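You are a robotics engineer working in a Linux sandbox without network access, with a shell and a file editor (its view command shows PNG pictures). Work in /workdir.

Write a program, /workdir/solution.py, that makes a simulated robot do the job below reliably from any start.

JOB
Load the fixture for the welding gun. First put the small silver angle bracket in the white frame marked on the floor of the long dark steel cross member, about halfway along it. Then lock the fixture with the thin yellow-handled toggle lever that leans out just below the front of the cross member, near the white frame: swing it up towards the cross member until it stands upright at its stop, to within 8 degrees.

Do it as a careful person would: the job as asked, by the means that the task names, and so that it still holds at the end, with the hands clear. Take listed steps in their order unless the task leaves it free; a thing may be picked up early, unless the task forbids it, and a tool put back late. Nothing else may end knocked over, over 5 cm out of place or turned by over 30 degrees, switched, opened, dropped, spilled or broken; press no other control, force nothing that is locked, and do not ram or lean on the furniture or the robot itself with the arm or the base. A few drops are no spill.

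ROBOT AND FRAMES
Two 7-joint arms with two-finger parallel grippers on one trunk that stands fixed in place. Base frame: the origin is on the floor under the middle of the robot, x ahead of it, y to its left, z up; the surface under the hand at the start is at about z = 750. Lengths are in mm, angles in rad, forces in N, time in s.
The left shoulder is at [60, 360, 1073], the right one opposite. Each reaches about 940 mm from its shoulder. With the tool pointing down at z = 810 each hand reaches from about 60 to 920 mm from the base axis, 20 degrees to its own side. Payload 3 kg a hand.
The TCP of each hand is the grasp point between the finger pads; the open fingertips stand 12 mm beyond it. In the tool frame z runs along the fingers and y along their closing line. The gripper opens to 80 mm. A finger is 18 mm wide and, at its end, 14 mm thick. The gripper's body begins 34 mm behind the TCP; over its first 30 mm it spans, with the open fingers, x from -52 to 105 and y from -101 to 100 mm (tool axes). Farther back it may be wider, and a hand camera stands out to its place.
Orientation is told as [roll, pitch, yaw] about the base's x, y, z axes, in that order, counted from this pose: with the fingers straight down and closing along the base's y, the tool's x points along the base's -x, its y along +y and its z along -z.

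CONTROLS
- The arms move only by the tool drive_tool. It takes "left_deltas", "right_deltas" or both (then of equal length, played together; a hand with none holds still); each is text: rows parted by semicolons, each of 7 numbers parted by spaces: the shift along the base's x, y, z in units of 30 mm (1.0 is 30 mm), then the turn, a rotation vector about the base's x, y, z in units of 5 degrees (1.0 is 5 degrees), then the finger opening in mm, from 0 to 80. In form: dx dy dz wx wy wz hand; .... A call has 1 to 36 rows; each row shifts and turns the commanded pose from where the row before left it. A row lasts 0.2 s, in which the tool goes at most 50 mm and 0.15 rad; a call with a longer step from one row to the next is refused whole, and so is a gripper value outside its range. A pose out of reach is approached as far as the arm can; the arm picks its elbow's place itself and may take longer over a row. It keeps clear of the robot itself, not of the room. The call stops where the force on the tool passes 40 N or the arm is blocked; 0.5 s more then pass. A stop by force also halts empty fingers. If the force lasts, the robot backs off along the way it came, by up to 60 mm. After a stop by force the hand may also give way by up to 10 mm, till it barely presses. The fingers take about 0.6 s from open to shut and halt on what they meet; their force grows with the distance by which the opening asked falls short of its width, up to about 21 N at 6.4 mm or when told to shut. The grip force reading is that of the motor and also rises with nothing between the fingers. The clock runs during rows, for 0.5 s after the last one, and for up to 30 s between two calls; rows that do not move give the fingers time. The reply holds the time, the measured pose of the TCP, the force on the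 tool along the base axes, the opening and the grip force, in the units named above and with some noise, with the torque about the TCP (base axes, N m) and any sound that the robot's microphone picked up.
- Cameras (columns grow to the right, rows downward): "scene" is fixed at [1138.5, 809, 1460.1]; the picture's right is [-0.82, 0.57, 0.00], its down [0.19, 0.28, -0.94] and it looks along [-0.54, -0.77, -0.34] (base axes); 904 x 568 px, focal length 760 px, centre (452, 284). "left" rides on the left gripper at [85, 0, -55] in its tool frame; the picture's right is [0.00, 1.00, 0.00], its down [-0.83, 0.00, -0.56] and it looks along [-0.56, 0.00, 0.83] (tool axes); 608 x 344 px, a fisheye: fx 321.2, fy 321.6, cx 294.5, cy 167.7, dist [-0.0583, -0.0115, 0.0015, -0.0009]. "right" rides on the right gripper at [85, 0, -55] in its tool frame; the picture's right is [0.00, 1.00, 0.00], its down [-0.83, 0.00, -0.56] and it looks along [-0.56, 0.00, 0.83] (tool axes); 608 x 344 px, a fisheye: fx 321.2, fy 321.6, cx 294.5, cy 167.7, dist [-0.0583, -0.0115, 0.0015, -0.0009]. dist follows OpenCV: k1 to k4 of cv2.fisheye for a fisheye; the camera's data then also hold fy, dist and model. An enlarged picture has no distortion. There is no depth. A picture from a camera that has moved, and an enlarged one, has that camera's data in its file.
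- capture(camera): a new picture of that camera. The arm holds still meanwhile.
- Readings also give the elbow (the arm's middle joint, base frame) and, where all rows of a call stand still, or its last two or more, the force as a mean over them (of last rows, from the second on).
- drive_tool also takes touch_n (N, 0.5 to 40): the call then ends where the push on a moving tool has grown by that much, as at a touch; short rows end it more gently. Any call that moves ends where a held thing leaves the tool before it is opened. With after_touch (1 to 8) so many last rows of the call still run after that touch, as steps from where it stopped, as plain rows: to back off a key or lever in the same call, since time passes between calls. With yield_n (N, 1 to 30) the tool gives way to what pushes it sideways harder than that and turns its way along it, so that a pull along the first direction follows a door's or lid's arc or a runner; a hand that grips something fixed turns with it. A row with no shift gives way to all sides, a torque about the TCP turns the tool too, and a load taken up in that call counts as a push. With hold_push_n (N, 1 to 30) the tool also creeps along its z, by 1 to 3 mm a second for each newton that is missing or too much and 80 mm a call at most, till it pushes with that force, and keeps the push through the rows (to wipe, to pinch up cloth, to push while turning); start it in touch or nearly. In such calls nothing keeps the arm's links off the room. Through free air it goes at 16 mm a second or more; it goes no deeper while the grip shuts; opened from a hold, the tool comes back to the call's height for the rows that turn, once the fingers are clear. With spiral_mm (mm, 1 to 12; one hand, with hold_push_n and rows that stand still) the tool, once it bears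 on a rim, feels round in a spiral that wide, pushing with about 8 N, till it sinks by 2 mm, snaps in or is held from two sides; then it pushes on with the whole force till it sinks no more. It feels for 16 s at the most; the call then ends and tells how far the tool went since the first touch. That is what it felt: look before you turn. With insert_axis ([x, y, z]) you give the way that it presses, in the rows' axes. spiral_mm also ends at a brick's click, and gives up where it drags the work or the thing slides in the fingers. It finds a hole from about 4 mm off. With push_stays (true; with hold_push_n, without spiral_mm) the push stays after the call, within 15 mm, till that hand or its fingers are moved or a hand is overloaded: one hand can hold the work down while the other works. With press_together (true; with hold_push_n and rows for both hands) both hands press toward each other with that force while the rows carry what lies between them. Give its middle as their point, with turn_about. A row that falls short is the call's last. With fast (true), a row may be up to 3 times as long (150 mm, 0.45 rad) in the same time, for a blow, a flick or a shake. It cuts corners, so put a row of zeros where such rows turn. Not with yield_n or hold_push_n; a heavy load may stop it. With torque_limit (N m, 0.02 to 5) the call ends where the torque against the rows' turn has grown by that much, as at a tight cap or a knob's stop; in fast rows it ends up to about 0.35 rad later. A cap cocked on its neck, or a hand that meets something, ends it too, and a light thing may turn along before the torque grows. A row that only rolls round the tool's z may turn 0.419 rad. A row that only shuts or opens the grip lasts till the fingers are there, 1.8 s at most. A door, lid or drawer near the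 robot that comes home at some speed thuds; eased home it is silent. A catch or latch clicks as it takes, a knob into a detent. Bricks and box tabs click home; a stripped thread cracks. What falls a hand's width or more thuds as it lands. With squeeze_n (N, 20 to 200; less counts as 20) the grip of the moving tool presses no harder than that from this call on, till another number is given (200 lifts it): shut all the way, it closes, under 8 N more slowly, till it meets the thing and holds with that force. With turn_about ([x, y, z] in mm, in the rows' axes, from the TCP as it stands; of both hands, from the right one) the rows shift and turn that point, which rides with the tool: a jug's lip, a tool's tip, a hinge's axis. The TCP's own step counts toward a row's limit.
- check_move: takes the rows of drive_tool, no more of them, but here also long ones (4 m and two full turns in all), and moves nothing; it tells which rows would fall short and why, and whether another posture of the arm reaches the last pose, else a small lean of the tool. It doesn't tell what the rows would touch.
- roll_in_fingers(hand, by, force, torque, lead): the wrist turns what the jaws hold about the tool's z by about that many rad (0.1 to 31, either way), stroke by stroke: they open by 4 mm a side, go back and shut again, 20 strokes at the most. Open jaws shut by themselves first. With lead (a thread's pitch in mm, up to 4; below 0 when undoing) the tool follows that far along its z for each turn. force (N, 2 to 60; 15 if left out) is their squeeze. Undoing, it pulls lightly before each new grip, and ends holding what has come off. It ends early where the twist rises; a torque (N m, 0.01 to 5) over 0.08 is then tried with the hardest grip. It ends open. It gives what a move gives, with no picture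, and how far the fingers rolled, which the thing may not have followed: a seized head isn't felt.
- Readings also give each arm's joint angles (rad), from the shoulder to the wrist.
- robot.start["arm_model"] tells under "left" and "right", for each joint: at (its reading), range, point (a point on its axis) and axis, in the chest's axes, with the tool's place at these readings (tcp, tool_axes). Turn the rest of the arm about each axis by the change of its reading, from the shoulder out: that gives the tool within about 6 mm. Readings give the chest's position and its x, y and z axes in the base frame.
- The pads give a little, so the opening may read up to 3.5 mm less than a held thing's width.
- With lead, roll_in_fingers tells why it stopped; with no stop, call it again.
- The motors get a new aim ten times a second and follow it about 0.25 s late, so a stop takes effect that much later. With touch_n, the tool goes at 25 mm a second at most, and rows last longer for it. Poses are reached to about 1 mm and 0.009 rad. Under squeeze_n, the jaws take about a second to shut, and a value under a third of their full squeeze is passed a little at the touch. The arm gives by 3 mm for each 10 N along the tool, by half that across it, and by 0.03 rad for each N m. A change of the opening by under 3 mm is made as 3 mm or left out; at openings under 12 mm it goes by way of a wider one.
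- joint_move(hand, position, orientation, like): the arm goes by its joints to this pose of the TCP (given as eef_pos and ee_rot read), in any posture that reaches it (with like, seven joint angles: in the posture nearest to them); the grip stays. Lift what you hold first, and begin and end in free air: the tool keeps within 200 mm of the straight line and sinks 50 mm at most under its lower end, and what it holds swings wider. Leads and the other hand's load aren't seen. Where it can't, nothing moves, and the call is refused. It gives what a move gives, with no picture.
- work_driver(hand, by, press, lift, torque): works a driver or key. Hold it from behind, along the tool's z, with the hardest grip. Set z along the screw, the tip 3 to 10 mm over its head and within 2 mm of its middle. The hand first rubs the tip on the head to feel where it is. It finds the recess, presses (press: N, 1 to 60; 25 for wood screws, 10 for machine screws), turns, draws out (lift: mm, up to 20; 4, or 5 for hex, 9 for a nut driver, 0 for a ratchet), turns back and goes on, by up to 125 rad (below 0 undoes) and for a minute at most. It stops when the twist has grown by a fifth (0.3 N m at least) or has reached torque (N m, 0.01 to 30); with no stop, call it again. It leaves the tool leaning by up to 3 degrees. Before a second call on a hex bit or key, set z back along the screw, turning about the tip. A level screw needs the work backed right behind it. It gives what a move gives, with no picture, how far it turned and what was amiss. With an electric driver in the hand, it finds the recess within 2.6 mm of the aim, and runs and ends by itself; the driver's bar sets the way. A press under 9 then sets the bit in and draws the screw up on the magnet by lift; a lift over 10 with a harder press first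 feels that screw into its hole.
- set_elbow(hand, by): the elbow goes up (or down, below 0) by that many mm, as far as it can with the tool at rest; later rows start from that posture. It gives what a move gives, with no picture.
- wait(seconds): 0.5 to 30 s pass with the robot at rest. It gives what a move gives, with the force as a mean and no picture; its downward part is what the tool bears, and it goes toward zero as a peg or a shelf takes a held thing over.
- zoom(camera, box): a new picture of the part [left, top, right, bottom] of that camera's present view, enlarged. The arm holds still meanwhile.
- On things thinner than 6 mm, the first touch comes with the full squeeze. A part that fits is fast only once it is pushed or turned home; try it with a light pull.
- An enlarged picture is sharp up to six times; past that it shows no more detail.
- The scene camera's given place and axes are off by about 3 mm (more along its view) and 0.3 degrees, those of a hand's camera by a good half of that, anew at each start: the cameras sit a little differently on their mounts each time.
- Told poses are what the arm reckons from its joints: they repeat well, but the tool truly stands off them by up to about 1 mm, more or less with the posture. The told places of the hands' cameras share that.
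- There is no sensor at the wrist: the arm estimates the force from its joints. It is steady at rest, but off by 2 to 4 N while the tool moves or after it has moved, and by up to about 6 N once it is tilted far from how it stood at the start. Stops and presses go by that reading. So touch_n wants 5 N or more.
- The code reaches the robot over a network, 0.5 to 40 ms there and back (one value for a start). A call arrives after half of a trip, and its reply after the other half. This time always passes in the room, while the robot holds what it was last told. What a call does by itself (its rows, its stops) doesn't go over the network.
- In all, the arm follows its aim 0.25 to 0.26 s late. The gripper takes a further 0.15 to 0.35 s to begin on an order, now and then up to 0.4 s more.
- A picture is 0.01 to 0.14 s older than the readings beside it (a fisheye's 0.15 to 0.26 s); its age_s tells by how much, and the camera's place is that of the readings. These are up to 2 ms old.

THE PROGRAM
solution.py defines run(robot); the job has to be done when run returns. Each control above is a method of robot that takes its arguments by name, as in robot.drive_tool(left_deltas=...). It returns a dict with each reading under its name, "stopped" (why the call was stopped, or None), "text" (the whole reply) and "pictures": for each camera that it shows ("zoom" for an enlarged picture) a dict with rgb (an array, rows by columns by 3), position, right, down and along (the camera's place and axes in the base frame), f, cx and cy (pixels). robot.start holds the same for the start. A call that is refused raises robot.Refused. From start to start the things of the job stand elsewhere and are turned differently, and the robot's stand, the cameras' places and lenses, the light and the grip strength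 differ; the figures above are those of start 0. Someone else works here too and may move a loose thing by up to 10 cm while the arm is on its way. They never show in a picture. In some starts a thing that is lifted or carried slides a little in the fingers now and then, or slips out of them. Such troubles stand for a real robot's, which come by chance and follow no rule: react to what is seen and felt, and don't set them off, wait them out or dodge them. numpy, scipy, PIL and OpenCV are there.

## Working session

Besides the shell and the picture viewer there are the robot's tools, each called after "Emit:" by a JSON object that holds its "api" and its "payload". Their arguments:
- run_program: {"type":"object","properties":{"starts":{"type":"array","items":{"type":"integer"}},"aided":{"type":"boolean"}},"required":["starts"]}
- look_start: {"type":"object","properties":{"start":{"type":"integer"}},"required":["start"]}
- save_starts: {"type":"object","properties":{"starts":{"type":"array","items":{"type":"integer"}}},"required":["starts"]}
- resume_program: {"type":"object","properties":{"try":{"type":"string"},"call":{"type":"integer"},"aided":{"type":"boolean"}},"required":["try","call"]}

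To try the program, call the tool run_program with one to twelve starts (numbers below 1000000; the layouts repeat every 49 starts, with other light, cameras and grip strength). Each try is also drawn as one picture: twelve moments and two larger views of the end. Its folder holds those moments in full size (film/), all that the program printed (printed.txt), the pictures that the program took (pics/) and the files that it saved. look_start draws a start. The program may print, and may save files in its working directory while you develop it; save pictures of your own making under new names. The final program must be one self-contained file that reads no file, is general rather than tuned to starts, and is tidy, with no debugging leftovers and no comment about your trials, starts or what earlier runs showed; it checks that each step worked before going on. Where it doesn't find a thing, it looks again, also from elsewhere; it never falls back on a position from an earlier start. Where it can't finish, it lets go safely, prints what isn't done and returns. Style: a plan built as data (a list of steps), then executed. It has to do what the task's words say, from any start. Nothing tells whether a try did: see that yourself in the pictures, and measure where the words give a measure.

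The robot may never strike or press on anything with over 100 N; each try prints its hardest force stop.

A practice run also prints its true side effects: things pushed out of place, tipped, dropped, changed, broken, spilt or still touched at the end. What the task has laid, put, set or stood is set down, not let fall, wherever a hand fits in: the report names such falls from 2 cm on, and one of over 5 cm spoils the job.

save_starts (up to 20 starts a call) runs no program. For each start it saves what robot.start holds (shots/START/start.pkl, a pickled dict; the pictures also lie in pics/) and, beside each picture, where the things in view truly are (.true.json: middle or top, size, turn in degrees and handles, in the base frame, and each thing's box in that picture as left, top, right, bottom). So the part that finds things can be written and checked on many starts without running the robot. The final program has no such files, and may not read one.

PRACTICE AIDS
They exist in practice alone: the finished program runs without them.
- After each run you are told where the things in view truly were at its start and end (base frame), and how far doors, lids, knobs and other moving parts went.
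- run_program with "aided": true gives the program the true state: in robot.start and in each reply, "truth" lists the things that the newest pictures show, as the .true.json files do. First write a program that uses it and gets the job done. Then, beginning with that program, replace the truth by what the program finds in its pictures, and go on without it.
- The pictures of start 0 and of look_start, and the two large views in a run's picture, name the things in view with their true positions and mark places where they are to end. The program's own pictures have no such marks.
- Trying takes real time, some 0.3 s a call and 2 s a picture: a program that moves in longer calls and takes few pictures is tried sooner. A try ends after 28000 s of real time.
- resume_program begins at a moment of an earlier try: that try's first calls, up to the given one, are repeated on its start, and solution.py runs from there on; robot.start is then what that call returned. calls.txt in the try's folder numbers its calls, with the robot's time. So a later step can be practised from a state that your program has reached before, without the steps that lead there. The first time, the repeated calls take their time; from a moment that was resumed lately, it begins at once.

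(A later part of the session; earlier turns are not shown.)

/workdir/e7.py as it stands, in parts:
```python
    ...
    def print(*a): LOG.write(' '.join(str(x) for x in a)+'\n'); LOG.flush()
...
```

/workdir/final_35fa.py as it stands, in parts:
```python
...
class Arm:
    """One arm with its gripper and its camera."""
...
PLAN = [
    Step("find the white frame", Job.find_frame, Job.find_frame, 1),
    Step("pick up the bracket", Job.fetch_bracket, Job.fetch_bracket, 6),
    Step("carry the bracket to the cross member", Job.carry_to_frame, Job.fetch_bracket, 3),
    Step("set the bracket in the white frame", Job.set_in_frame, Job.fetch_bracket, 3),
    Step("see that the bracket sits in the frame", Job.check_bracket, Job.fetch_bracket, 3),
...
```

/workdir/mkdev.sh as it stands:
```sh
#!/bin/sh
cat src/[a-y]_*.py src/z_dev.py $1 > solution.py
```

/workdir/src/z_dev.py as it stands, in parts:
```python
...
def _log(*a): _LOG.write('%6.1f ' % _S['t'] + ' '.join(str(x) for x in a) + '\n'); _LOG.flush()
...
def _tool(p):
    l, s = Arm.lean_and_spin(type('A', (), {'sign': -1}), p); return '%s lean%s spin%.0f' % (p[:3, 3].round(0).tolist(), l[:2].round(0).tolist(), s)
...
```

```bash
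cd /workdir && ls runs/036_start0 runs/036_start0/* | head -80; python3 - <<'EOF'
import glob, os
from PIL import Image, ImageDraw
fs = sorted(glob.glob('/workdir/runs/036_start0/**/disp_*.png', recursive=True))
print(fs)
W,H=400,260
S=Image.new('RGB',(W*4,H*((len(fs)+3)//4)))
for i,f in enumerate(fs):
    im=Image.open(f).convert('RGB')
    if 'seat' not in f: im=im.rotate(180)
    im=im.resize((W,H)); ImageDraw.Draw(im).text((4,4),os.path.basename(f),fill=(255,255,0))
    S.paste(im,(W*(i%4),H*(i//4)))
S.save('/workdir/v/disp.png')
EOF
```

```text
runs/036_start0/calls.txt
runs/036_start0/disp_00_label.png
runs/036_start0/disp_00_seat.png
runs/036_start0/disp_01_find_frame.png
runs/036_start0/disp_02_fetch_bracket.png
runs/036_start0/disp_03_carry_to_frame.png
runs/036_start0/disp_04_set_in_frame.png
runs/036_start0/disp_05_check_bracket.png
runs/036_start0/disp_05_seat.png
runs/036_start0/disp_06_find_lever.png
runs/036_start0/disp_06_seat.png
runs/036_start0/disp_07_swing_lever.png
runs/036_start0/disp_08_check_lever.png
runs/036_start0/disp_09_clear_hands.png
runs/036_start0/disp_09_seat.png
runs/036_start0/disp_99_later.png
runs/036_start0/film.png
runs/036_start0/log.txt
runs/036_start0/printed.txt
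runs/036_start0/solution.py
runs/036_start0/views.pkl

runs/036_start0:
calls.txt
disp_00_label.png
disp_00_seat.png
disp_01_find_frame.png
disp_02_fetch_bracket.png
disp_03_carry_to_frame.png
disp_04_set_in_frame.png
disp_05_check_bracket.png
disp_05_seat.png
disp_06_find_lever.png
disp_06_seat.png
disp_07_swing_lever.png
disp_08_check_lever.png
disp_09_clear_hands.png
disp_09_seat.png
disp_99_later.png
film
film.png
log.txt
pics
printed.txt
solution.py
views.pkl

runs/036_start0/film:
00_0s.png
01_16s.png
02_27s.png
03_40s.png
04_52s.png
05_66s.png
06_72s.png
07_82s.png
08_94s.png
09_107s.png
10_119s.png
11_131s.png

runs/036_start0/pics:
000_left.json
000_left.png
000_right.json
000_right.png
000_scene.json
000_scene.png
001_zoom.json
001_zoom.png
002_zoom.json
002_zoom.png
008_zoom.json
008_zoom.png
009_zoom.json
009_zoom.png
012_zoom.json
012_zoom.png
020_left.json
020_left.png
['/workdir/runs/036_start0/disp_00_label.png', '/workdir/runs/036_start0/disp_00_seat.png', '/workdir/runs/036_start0/disp_01_find_frame.png', '/workdir/runs/036_start0/disp_02_fetch_bracket.png', '/workdir/runs/036_start0/disp_03_carry_to_frame.png', '/workdir/runs/036_start0/disp_04_set_in_frame.png', '/workdir/runs/036_start0/disp_05_check_bracket.png', '/workdir/runs/036_start0/disp_05_seat.png', '/workdir/runs/036_start0/disp_06_find_lever.png', '/workdir/runs/036_start0/disp_06_seat.png', '/workdir/runs/036_start0/disp_07_swing_lever.png', '/workdir/runs/036_start0/disp_08_check_lever.png', '/workdir/runs/036_start0/disp_09_clear_hands.png', '/workdir/runs/036_start0/disp_09_seat.png', '/workdir/runs/036_start0/disp_99_later.png']
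```

View /workdir/v/disp.png

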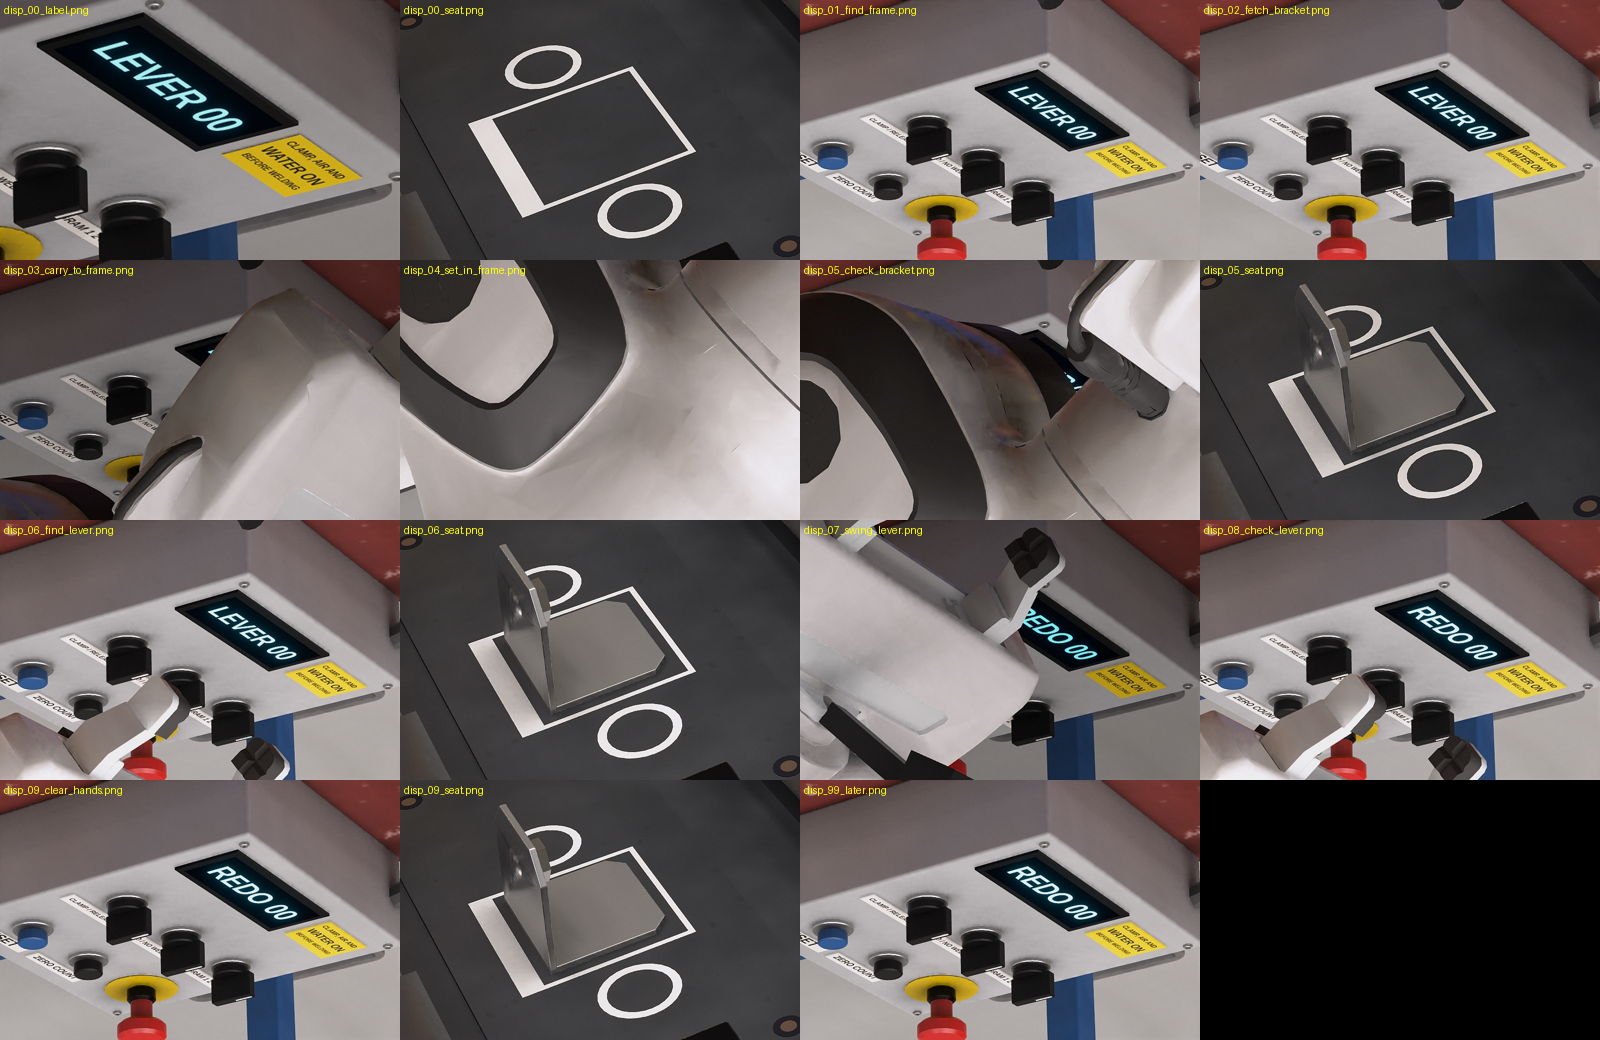

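```bash
cd /workdir && cat > p7.py <<'EOF'


# ======== probe: what the display reads with the lever alone ========
from PIL import Image
def _shot(robot, name, box=(335, 285, 475, 373)):
    Image.fromarray(robot.zoom(camera='scene', box=list(box))['pictures']['zoom']['rgb']).save('disp_%s.png' % name)
PLAN[1:5] = []
_run1 = run
def run(robot):
    _shot(robot, '0_start')
    _run1(robot)
    _shot(robot, '1_lever_only')
    robot.wait(seconds=5)
    _shot(robot, '2_later')
    _shot(robot, '3_labels', (375, 280, 485, 350))
EOF
./mkdev.sh p7.py
```

```text
(no output)
```

Emit:
{"api": "run_program", "payload": {"starts": [0], "aided": true}}

```text
start 0: the program ran to its end; ended at 60 s after 35 calls; force stops 0; side effects: none; picture: runs/037_start0/film.png
truly, at the start (base frame, mm): reinforcing bracket middle [320.0, -85.0, 775.0], turned -90.0 degrees; white frame in the cross member top [970.0, 220.0, 1043.0], turned -90.0 degrees; yellow toggle lever middle [779.0, 116.0, 992.0], turned to 60.0 degrees (shut 0.0, open 60.0)
truly, at the end (base frame, mm): reinforcing bracket middle [320.0, -85.0, 775.0], turned -90.0 degrees; white frame in the cross member top [970.0, 220.0, 1043.0], turned -90.0 degrees; yellow toggle lever middle [826.0, 116.0, 993.0], turned to -0.1 degrees (shut 0.0, open 60.0); steel cross member middle [970.0, 200.0, 1070.0], turned -90.0 degrees; worn electrode cap middle [530.0, 65.0, 761.0], turned -90.0 degrees; worn electrode cap middle [550.0, 20.0, 761.0], turned -90.0 degrees
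truly, parts that move: yellow toggle lever turns from 0 (shut) to 60 (open) degrees: 60 at the start, -0.1 to 60 on the way, -0.1 at the end; green weld button slides from 0 (shut) to 4 (open) mm: -0 at the start, -0 to -0 on the way, -0 at the end; white jaw button slides from 0 (shut) to 4 (open) mm: -0 at the start, -0 to -0 on the way, -0 at the end; inner left clamp arm turns from -3 (shut) to 100 (open) degrees: -0.4 at the start, -0.4 to -0.4 on the way, -0.4 at the end; inner right clamp arm turns from -3 (shut) to 100 (open) degrees: -0.4 at the start, -0.4 to -0.4 on the way, -0.4 at the end
The bracket is in the white frame and the lever is locked.
```

```bash
cd /workdir && python3 - <<'EOF'
import glob, os
from PIL import Image, ImageDraw
fs = sorted(glob.glob('/workdir/runs/037_start0/disp_*.png'))
W,H=700,440
S=Image.new('RGB',(W*2,H*((len(fs)+1)//2)))
for i,f in enumerate(fs):
    im=Image.open(f).convert('RGB').rotate(180)
    im=im.resize((W,H)); ImageDraw.Draw(im).text((4,4),os.path.basename(f),fill=(255,255,0))
    S.paste(im,(W*(i%2),H*(i//2)))
S.save('/workdir/v/disp.png')
EOF
```

```text
(no output)
```

View /workdir/v/disp.png

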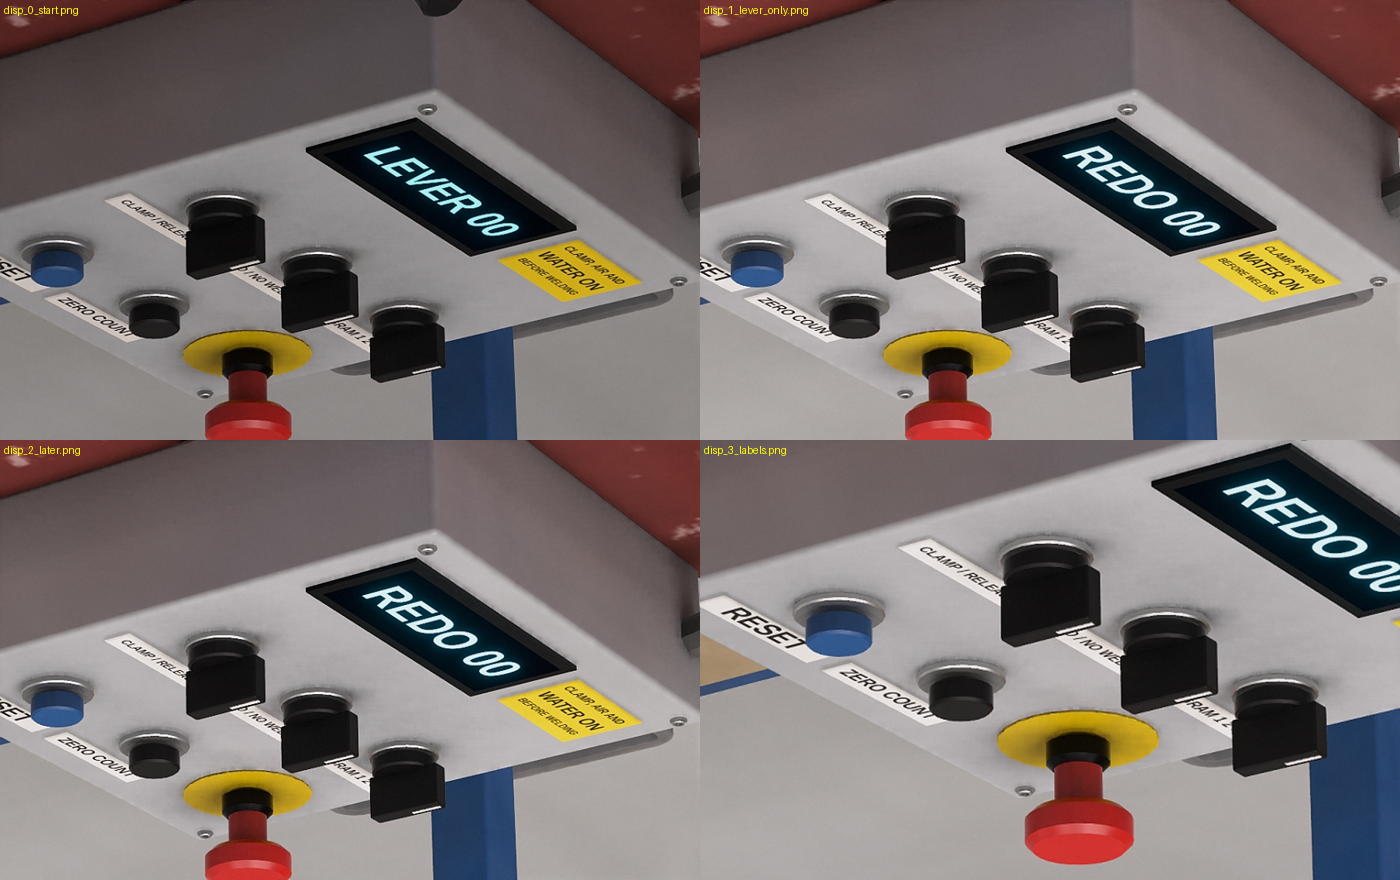

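```bash
cd /workdir && cat src/[a-y]_*.py > solution.py && md5sum solution.py && for d in runs/033_* runs/034_*; do n=$(grep -c "Could not" $d/printed.txt); [ $n -gt 0 ] && { echo "== $d"; sort $d/printed.txt | uniq -c | cut -c1-190; }; done; echo; sed -n 1,200p runs/034_start2307/calls.txt | cut -c1-150 | grep -n -i -E "stop|force" | head
```

```text
35fa7388e6c4064d2d091c1b7ce41196  solution.py
== runs/033_start1071
      1 Could not pick up the bracket: the bracket is not where it was
      3 Could not pick up the bracket: the bracket slipped in or out of the fingers
      1 The bracket is in the white frame and the lever is locked.
== runs/033_start1121
      1 Could not pick up the bracket: the bracket is not where it was
      1 The bracket is in the white frame and the lever is locked.
== runs/033_start1321
      1 Could not pick up the bracket: the bracket slipped in or out of the fingers
      1 The bracket is in the white frame and the lever is locked.
== runs/033_start819
      1 Could not pick up the bracket: the bracket is not where it was
      1 The bracket is in the white frame and the lever is locked.
== runs/033_start871
      1 Could not pick up the bracket: the bracket slipped in or out of the fingers
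      1 The bracket is in the white frame and the lever is locked.
== runs/033_start921
      1 Could not pick up the bracket: the bracket is not where it was
      1 The bracket is in the white frame and the lever is locked.
== runs/034_start1967
      1 Could not carry the bracket to the cross member: stopped in row 3 (left hand): the held thing left the tool; the commanded pose is now the measured one
      2 Could not pick up the bracket: the bracket slipped in or out of the fingers
      2 Could not set the bracket in the white frame: the bracket slipped in or out of the fingers
      1 The bracket is in the white frame and the lever is locked.
== runs/034_start2034
      1 Could not carry the bracket to the cross member: stopped in row 5 (right hand): the held thing left the tool; the commanded pose is now the measured one
      2 Could not carry the bracket to the cross member: the bracket slipped in or out of the fingers
      5 Could not pick up the bracket: the bracket slipped in or out of the fingers
      1 The bracket is in the white frame and the lever is locked.
== runs/034_start2174
      1 Could not pick up the bracket: the bracket is not where it was
      7 Could not pick up the bracket: the bracket slipped in or out of the fingers
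      1 The bracket is in the white frame and the lever is locked.
== runs/034_start2257
      3 Could not pick up the bracket: the bracket slipped in or out of the fingers
      1 The bracket is in the white frame and the lever is locked.
== runs/034_start2437
      1 Could not pick up the bracket: the bracket is not where it was
      1 The bracket is in the white frame and the lever is locked.
== runs/034_start2506
      1 Could not pick up the bracket: the bracket is not where it was
      1 The bracket is in the white frame and the lever is locked.
```

```bash
cd /workdir && cat > p8.py <<'EOF'


# ======== probe: where stops happen ========
_drive0 = Arm.drive
def _drive(self, rows, **k):
    before = self.pose
    r = _drive0(self, rows, **k)
    if r:
        _log('  STOP in', [f.name for f in traceback.extract_stack()[-7:-1]], _tool(before), '->', _tool(self.pose), k, '|', self.reading['text'][:700].replace('\n', ' ; '))
    return r
Arm.drive = _drive
EOF
./mkdev.sh p8.py
```

```text
(no output)
```

Emit:
{"api": "run_program", "payload": {"starts": [2307], "aided": true}}

```text
start 2307: the program ran to its end; ended at 114 s after 68 calls; force stops 0; side effects: none; picture: runs/038_start2307/film.png
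truly, at the start (base frame, mm): reinforcing bracket middle [320.0, 193.0, 775.0], turned -90.0 degrees; white frame in the cross member top [970.0, 270.0, 1043.0], turned -90.0 degrees; yellow toggle lever middle [779.0, 166.0, 992.0], turned to 60.0 degrees (shut 0.0, open 60.0)
truly, at the end (base frame, mm): reinforcing bracket middle [970.0, 270.0, 1065.0], turned -91.0 degrees; white frame in the cross member top [970.0, 270.0, 1043.0], turned -90.0 degrees; yellow toggle lever middle [826.0, 166.0, 993.0], turned to -0.1 degrees (shut 0.0, open 60.0); steel cross member middle [970.0, 250.0, 1070.0], turned -90.0 degrees; worn electrode cap middle [530.0, 115.0, 761.0], turned -90.0 degrees; worn electrode cap middle [550.0, 70.0, 761.0], turned -90.0 degrees
truly, parts that move: yellow toggle lever turns from 0 (shut) to 60 (open) degrees: 60 at the start, -0.1 to 60 on the way, -0.1 at the end; inner left clamp arm turns from -3 (shut) to 100 (open) degrees: -0.4 at the start, -0.4 to -0.4 on the way, -0.4 at the end; upper electrode arm turns from -11 (shut) to 4 (open) degrees: 0 at the start, 0 to 0 on the way, 0 at the end; inner right clamp arm turns from -3 (shut) to 100 (open) degrees: -0.4 at the start, -0.4 to -0.4 on the way, -0.4 at the end; outer left clamp arm turns from -3 (shut) to 100 (open) degrees: -0.4 at the start, -0.4 to -0.4 on the way, -0.4 at the end
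The bracket is in the white frame and the lever is locked.
```

```bash
cd /workdir && cat src/[a-y]_*.py > solution.py && md5sum solution.py && grep -v -E "search|legs" runs/038_start2307/log.txt | cut -c1-900
```

```text
35fa7388e6c4064d2d091c1b7ce41196  solution.py
  18.5 == find_frame ok [ 972.1  268.9 1042.1] y-0.1 0.82 [0.5, -0.7, 0.1, 2.4, -0.2, 1.1, -2.4] (19s real)
  31.6 found [320.2, 193.6, 770.9] t0.4 y-90.2 | true [320.0, 193.0, 775.0] t0 y-90.0
  31.6   check: left hand would fall short: row 1, 2, 3 (row 1: the arm would meet the robot's body; short by 151.0 mm and 0.262 rad; another posture of the arm reach
  31.6 route [338.0, 193.0, 787.0] lean[0.0, -46.0] spin180 w 50 -> [476.0, 218.0, 1180.0] lean[0.0, -42.0] spin180 3 3 cost 2.6
  43.8 track [320.9, 191.9, 770.5] t0.2 y-90.0 0.72 | true [320.0, 193.0, 775.0] t0 y-90.0
  49.3 track [321.1, 191.8, 771.7] t0.2 y-90.0 0.74 | true [320.0, 193.0, 775.0] t0 y-90.0
  60.4 == fetch_bracket ok  [0.5, -0.7, -0.2, 2.7, -0.7, 0.6, -2.3] (46s real)
  65.2 held [897.6, 268.7, 1159.9] t7.9 y-89.9 0.63 | true [895.0, 270.0, 1163.0] t8 y-90.0 cost 3.2 th0 46.2 o 49.3
  65.2 == carry_to_frame ok [ 972.2  269.3 1040.9] y-0.0 0.82 [0.2, 0.6, -0.1, 1.3, -0.1, 0.3, -2.9] (10s real)
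  69.9 held [971.0, 269.2, 1079.3] t6.5 y-90.4 0.72 | true [969.0, 270.0, 1082.0] t6 y-90.0 cost 3.2 th0 46.3 o 49.3
  72.1 held [971.3, 269.4, 1069.4] t6.6 y-89.9 0.75 | true [969.0, 270.0, 1073.0] t6 y-90.0 cost 3.2 th0 46.2 o 49.3
  77.4 let go [986.0, 270.0, 1080.0] lean[-0.0, -53.0] spin179 aim [986.6, 269.6, 1083.2]
  77.4 == set_in_frame ok  [0.1, 1.1, -0.0, 0.7, -0.1, 0.4, -3.0] (16s real)
  79.4 == check_bracket ok  [0.1, 1.0, -0.0, 0.8, -0.1, 0.4, -3.0] (4s real)
  84.6 == find_lever ok  [1.7, 0.4, -1.3, 2.1, -0.5, 0.0, -2.1] (8s real)
  99.9   stop: stopped in row 5 (left hand): the force on the tool changed by as much as was asked; the c
  99.9   STOP in ['run', 'run', 'attempt', 'attempt', 'swing_lever', 'feel'] [771.0, 165.0, 1001.0] lean[-0.0, -65.0] spin180 -> [783.0, 165.0, 1005.0] lean[-0.0, -65.0] spin180 {'touch_n': 15} | t: 99.9 ; left_eef_pos: [783.3, 165.4, 1005.1] ; left_ee_rot: [0.009, 1.133, -3.136] ; left_ft_force: [-5.5, 1.6, 0.8] ; left_moment: [-0.07, 0.06, -0.07] ; left_opening: 0.0 ; left_grip_force: 33.7 ; left_joint angles: [1.068, 0.836, -0.965, 1.969, -0.12, -0.442, -2.32] ; left_elbow: [248.0, 160.0, 1250.0] ; right_eef_pos: [380.2, -449.8, 1330.6] ; right_ee_rot: [0.003, 0.0, 0.0] ; right_ft_force: [1.0, -0.6, 1.9] ; right_moment: [0.07, 0.16, -0.08] ; right_opening: 80.0 ; right_grip_force: 0.0 ; right_joint angles: [0.38, -0.689, -0.377, 1.97, -0.241, 1.819, 0.024] ; right_elbow: [-60.9, -441.0, 1366.0] ; left joints allow a turn about the tool's z of: [2.269, -5.76] ; chest position: [-0.3, 0
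 104.7 == swing_lever ok  [1.4, 0.7, -1.2, 2.2, -0.1, -0.4, -2.4] (14s real)
 108.4 lever [806.4 165.1 949.5] -0.1 | true ([804.0, 166.0, 952.0], -0.1)
 108.4 == check_lever ok  [1.7, 0.5, -1.4, 2.2, -0.2, 0.0, -2.4] (9s real)
 113.8 == clear_hands ok  [2.8, 0.5, -2.5, 2.5, 0.3, 0.3, -3.0] (3s real)
```

```bash
cd /workdir && paste <(cut -c1-70 runs/034_start2307/calls.txt | awk '{printf "%-72s\n",$0}') <(cut -c1-70 runs/038_start2307/calls.txt); diff <(cat runs/034_start2307/solution.py) solution.py && echo same
```

```text
1 3.0 s drive_tool                                                      	1 3.0 s drive_tool
2 6.8 s joint_move                                                      	2 6.9 s joint_move
3 8.2 s drive_tool                                                      	3 8.2 s drive_tool
4 11.1 s drive_tool                                                     	4 11.1 s drive_tool
5 11.1 s zoom                                                           	5 11.1 s zoom
6 14.1 s zoom                                                           	6 15.4 s zoom
7 17.2 s drive_tool                                                     	7 18.5 s drive_tool
8 19.5 s drive_tool                                                     	8 20.8 s drive_tool
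9 21.0 s drive_tool                                                     	9 22.3 s drive_tool
10 21.0 s check_move                                                    	10 22.3 s check_move
11 22.3 s drive_tool                                                    	11 23.6 s drive_tool
12 23.1 s joint_move                                                    	12 24.4 s joint_move
13 24.4 s drive_tool                                                    	13 25.7 s drive_tool
14 24.4 s capture                                                       	14 25.7 s capture
15 24.8 s zoom                                                          	15 26.1 s zoom
16 30.1 s drive_tool                                                    	16 31.6 s drive_tool
17 30.2 s zoom                                                          	17 31.6 s zoom
18 37.0 s check_move                                                    	18 38.0 s check_move
19 37.0 s check_move                                                    	19 38.0 s check_move
20 37.0 s check_move                                                    	20 38.1 s check_move
21 39.0 s drive_tool                                                    	21 40.0 s drive_tool
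22 42.7 s drive_tool                                                    	22 43.8 s drive_tool
23 42.7 s zoom                                                          	23 43.8 s zoom
24 44.5 s drive_tool                                                    	24 45.7 s drive_tool
25 46.8 s drive_tool                                                    	25 48.0 s drive_tool
26 48.1 s drive_tool                                                    	26 49.3 s drive_tool
27 48.1 s zoom                                                          	27 49.3 s zoom
28 49.7 s drive_tool                                                    	28 50.9 s drive_tool
29 52.2 s drive_tool                                                    	29 53.4 s drive_tool
30 54.1 s drive_tool                                                    	30 55.3 s drive_tool
31 59.3 s drive_tool                                                    	31 60.4 s drive_tool
32 59.3 s check_move                                                    	32 60.4 s check_move
33 60.8 s drive_tool                                                    	33 61.9 s drive_tool
34 64.1 s drive_tool                                                    	34 65.2 s drive_tool
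35 64.1 s zoom                                                          	35 65.2 s zoom
36 64.6 s zoom                                                          	36 65.9 s zoom
37 66.8 s drive_tool                                                    	37 68.2 s drive_tool
38 68.5 s drive_tool                                                    	38 69.9 s drive_tool
39 68.5 s zoom                                                          	39 69.9 s zoom
40 70.5 s drive_tool                                                    	40 72.1 s drive_tool
41 70.5 s zoom                                                          	41 72.1 s zoom
42 72.3 s drive_tool                                                    	42 74.0 s drive_tool
43 73.4 s drive_tool                                                    	43 75.3 s drive_tool
44 75.5 s drive_tool                                                    	44 77.4 s drive_tool
45 77.4 s drive_tool                                                    	45 79.4 s drive_tool
46 77.4 s zoom                                                          	46 79.4 s zoom
47 77.7 s check_move                                                    	47 79.8 s check_move
48 80.5 s drive_tool                                                    	48 82.6 s drive_tool
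49 80.5 s zoom                                                          	49 82.6 s zoom
50 82.4 s drive_tool                                                    	50 84.6 s drive_tool
51 82.4 s zoom                                                          	51 84.6 s zoom
52 83.7 s check_move                                                    	52 86.1 s check_move
53 86.4 s drive_tool                                                    	53 88.7 s drive_tool
54 89.1 s drive_tool                                                    	54 91.3 s drive_tool
55 91.2 s drive_tool                                                    	55 93.4 s drive_tool
56 92.7 s drive_tool                                                    	56 94.9 s drive_tool
57 94.2 s drive_tool                                                    	57 96.4 s drive_tool
58 95.7 s drive_tool                                                    	58 98.1 s drive_tool
59 97.3 s drive_tool                                                    	59 99.9 s drive_tool
60 99.4 s drive_tool                                                    	60 102.0 s drive_tool
61 102.1 s drive_tool                                                   	61 104.7 s drive_tool
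62 102.1 s check_move                                                   	62 104.7 s check_move
63 103.8 s drive_tool                                                   	63 106.4 s drive_tool
64 103.8 s zoom                                                         	64 106.4 s zoom
65 105.8 s drive_tool                                                   	65 108.4 s drive_tool
66 105.8 s zoom                                                         	66 108.4 s zoom
67 108.5 s drive_tool                                                   	67 111.6 s drive_tool
68 110.6 s drive_tool                                                   	68 113.8 s drive_tool
same
```

```bash
cd /workdir && cat > solution.py <<'EOF'
def run(robot):
    s = robot.start
    print(s.get("stopped"), s["left_eef_pos"], s["left_ft_force"])
EOF
```

```text
(no output)
```

Emit:
{"api": "resume_program", "payload": {"try": "034_start2307", "call": 43}}

```text
start 2307: the program ran to its end; ended at 73 s after 0 calls; force stops 0; side effects: bracket is still touched; picture: runs/039_start2307/film.png
truly, at the start (base frame, mm): reinforcing bracket middle [320.0, 193.0, 775.0], turned -90.0 degrees; white frame in the cross member top [970.0, 270.0, 1043.0], turned -90.0 degrees; yellow toggle lever middle [779.0, 166.0, 992.0], turned to 60.0 degrees (shut 0.0, open 60.0)
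truly, at the end (base frame, mm): reinforcing bracket middle [969.0, 270.0, 1067.0], turned -90.0 degrees; white frame in the cross member top [970.0, 270.0, 1043.0], turned -90.0 degrees; yellow toggle lever middle [779.0, 166.0, 992.0], turned to 60.0 degrees (shut 0.0, open 60.0); steel cross member middle [970.0, 250.0, 1070.0], turned -90.0 degrees; upper electrode arm middle [1237.0, 231.0, 1172.0], turned to 0.0 degrees (shut -11.0, open 4.0); inner left clamp arm middle [1043.0, 556.0, 1121.0], turned to -0.4 degrees (shut -3.0, open 100.0); inner right clamp arm middle [1042.0, -53.0, 1120.0], turned to -0.4 degrees (shut -3.0, open 100.0); outer left clamp arm middle [1034.0, 710.0, 1113.0], turned to -0.4 degrees (shut -3.0, open 100.0)
truly, parts that move: yellow toggle lever turns from 0 (shut) to 60 (open) degrees: 60 at the start, 60 to 60 on the way, 60 at the end; inner left clamp arm turns from -3 (shut) to 100 (open) degrees: -0.4 at the start, -0.4 to -0.4 on the way, -0.4 at the end; upper electrode arm turns from -11 (shut) to 4 (open) degrees: 0 at the start, 0 to 0 on the way, 0 at the end; inner right clamp arm turns from -3 (shut) to 100 (open) degrees: -0.4 at the start, -0.4 to -0.4 on the way, -0.4 at the end; outer left clamp arm turns from -3 (shut) to 100 (open) degrees: -0.4 at the start, -0.4 to -0.4 on the way, -0.4 at the end
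None [985.9, 269.5, 1080.6] [-1.4, 1.1, 2.0]
```

Emit:
{"api": "resume_program", "payload": {"try": "034_start2307", "call": 59}}

```text
start 2307: the program ran to its end; ended at 97 s after 0 calls; force stops 1, the hardest at 40 N; side effects: none; picture: runs/040_start2307/film.png
truly, at the start (base frame, mm): reinforcing bracket middle [320.0, 193.0, 775.0], turned -90.0 degrees; white frame in the cross member top [970.0, 270.0, 1043.0], turned -90.0 degrees; yellow toggle lever middle [779.0, 166.0, 992.0], turned to 60.0 degrees (shut 0.0, open 60.0)
truly, at the end (base frame, mm): reinforcing bracket middle [970.0, 270.0, 1065.0], turned -90.0 degrees; white frame in the cross member top [970.0, 270.0, 1043.0], turned -90.0 degrees; yellow toggle lever middle [826.0, 166.0, 993.0], turned to -0.1 degrees (shut 0.0, open 60.0); steel cross member middle [970.0, 250.0, 1070.0], turned -90.0 degrees; worn electrode cap middle [550.0, 70.0, 761.0], turned -90.0 degrees; worn electrode cap middle [530.0, 115.0, 761.0], turned -90.0 degrees; inner right clamp arm middle [1042.0, -53.0, 1120.0], turned to -0.4 degrees (shut -3.0, open 100.0); worn electrode cap middle [530.0, 25.0, 761.0], turned -90.0 degrees; marker pen middle [468.0, 10.0, 759.0], turned -95.0 degrees
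truly, parts that move: yellow toggle lever turns from 0 (shut) to 60 (open) degrees: 60 at the start, -0.1 to 60 on the way, -0.1 at the end; upper electrode arm turns from -11 (shut) to 4 (open) degrees: 0 at the start, 0 to 0 on the way, 0 at the end; inner left clamp arm turns from -3 (shut) to 100 (open) degrees: -0.4 at the start, -0.4 to -0.4 on the way, -0.4 at the end; inner right clamp arm turns from -3 (shut) to 100 (open) degrees: -0.4 at the start, -0.4 to -0.4 on the way, -0.4 at the end; outer left clamp arm turns from -3 (shut) to 100 (open) degrees: -0.4 at the start, -0.4 to -0.4 on the way, -0.4 at the end
stopped in row 5 (left hand): the force on the tool passed its limit at 40 N (the readings are from after the stop); the commanded pose is now the measured one [783.1, 164.8, 1003.9] [-0.1, 0.7, -0.7]
```

```bash
cd /workdir && cat src/[a-y]_*.py > solution.py && md5sum solution.py
```

```text
35fa7388e6c4064d2d091c1b7ce41196  solution.py
```

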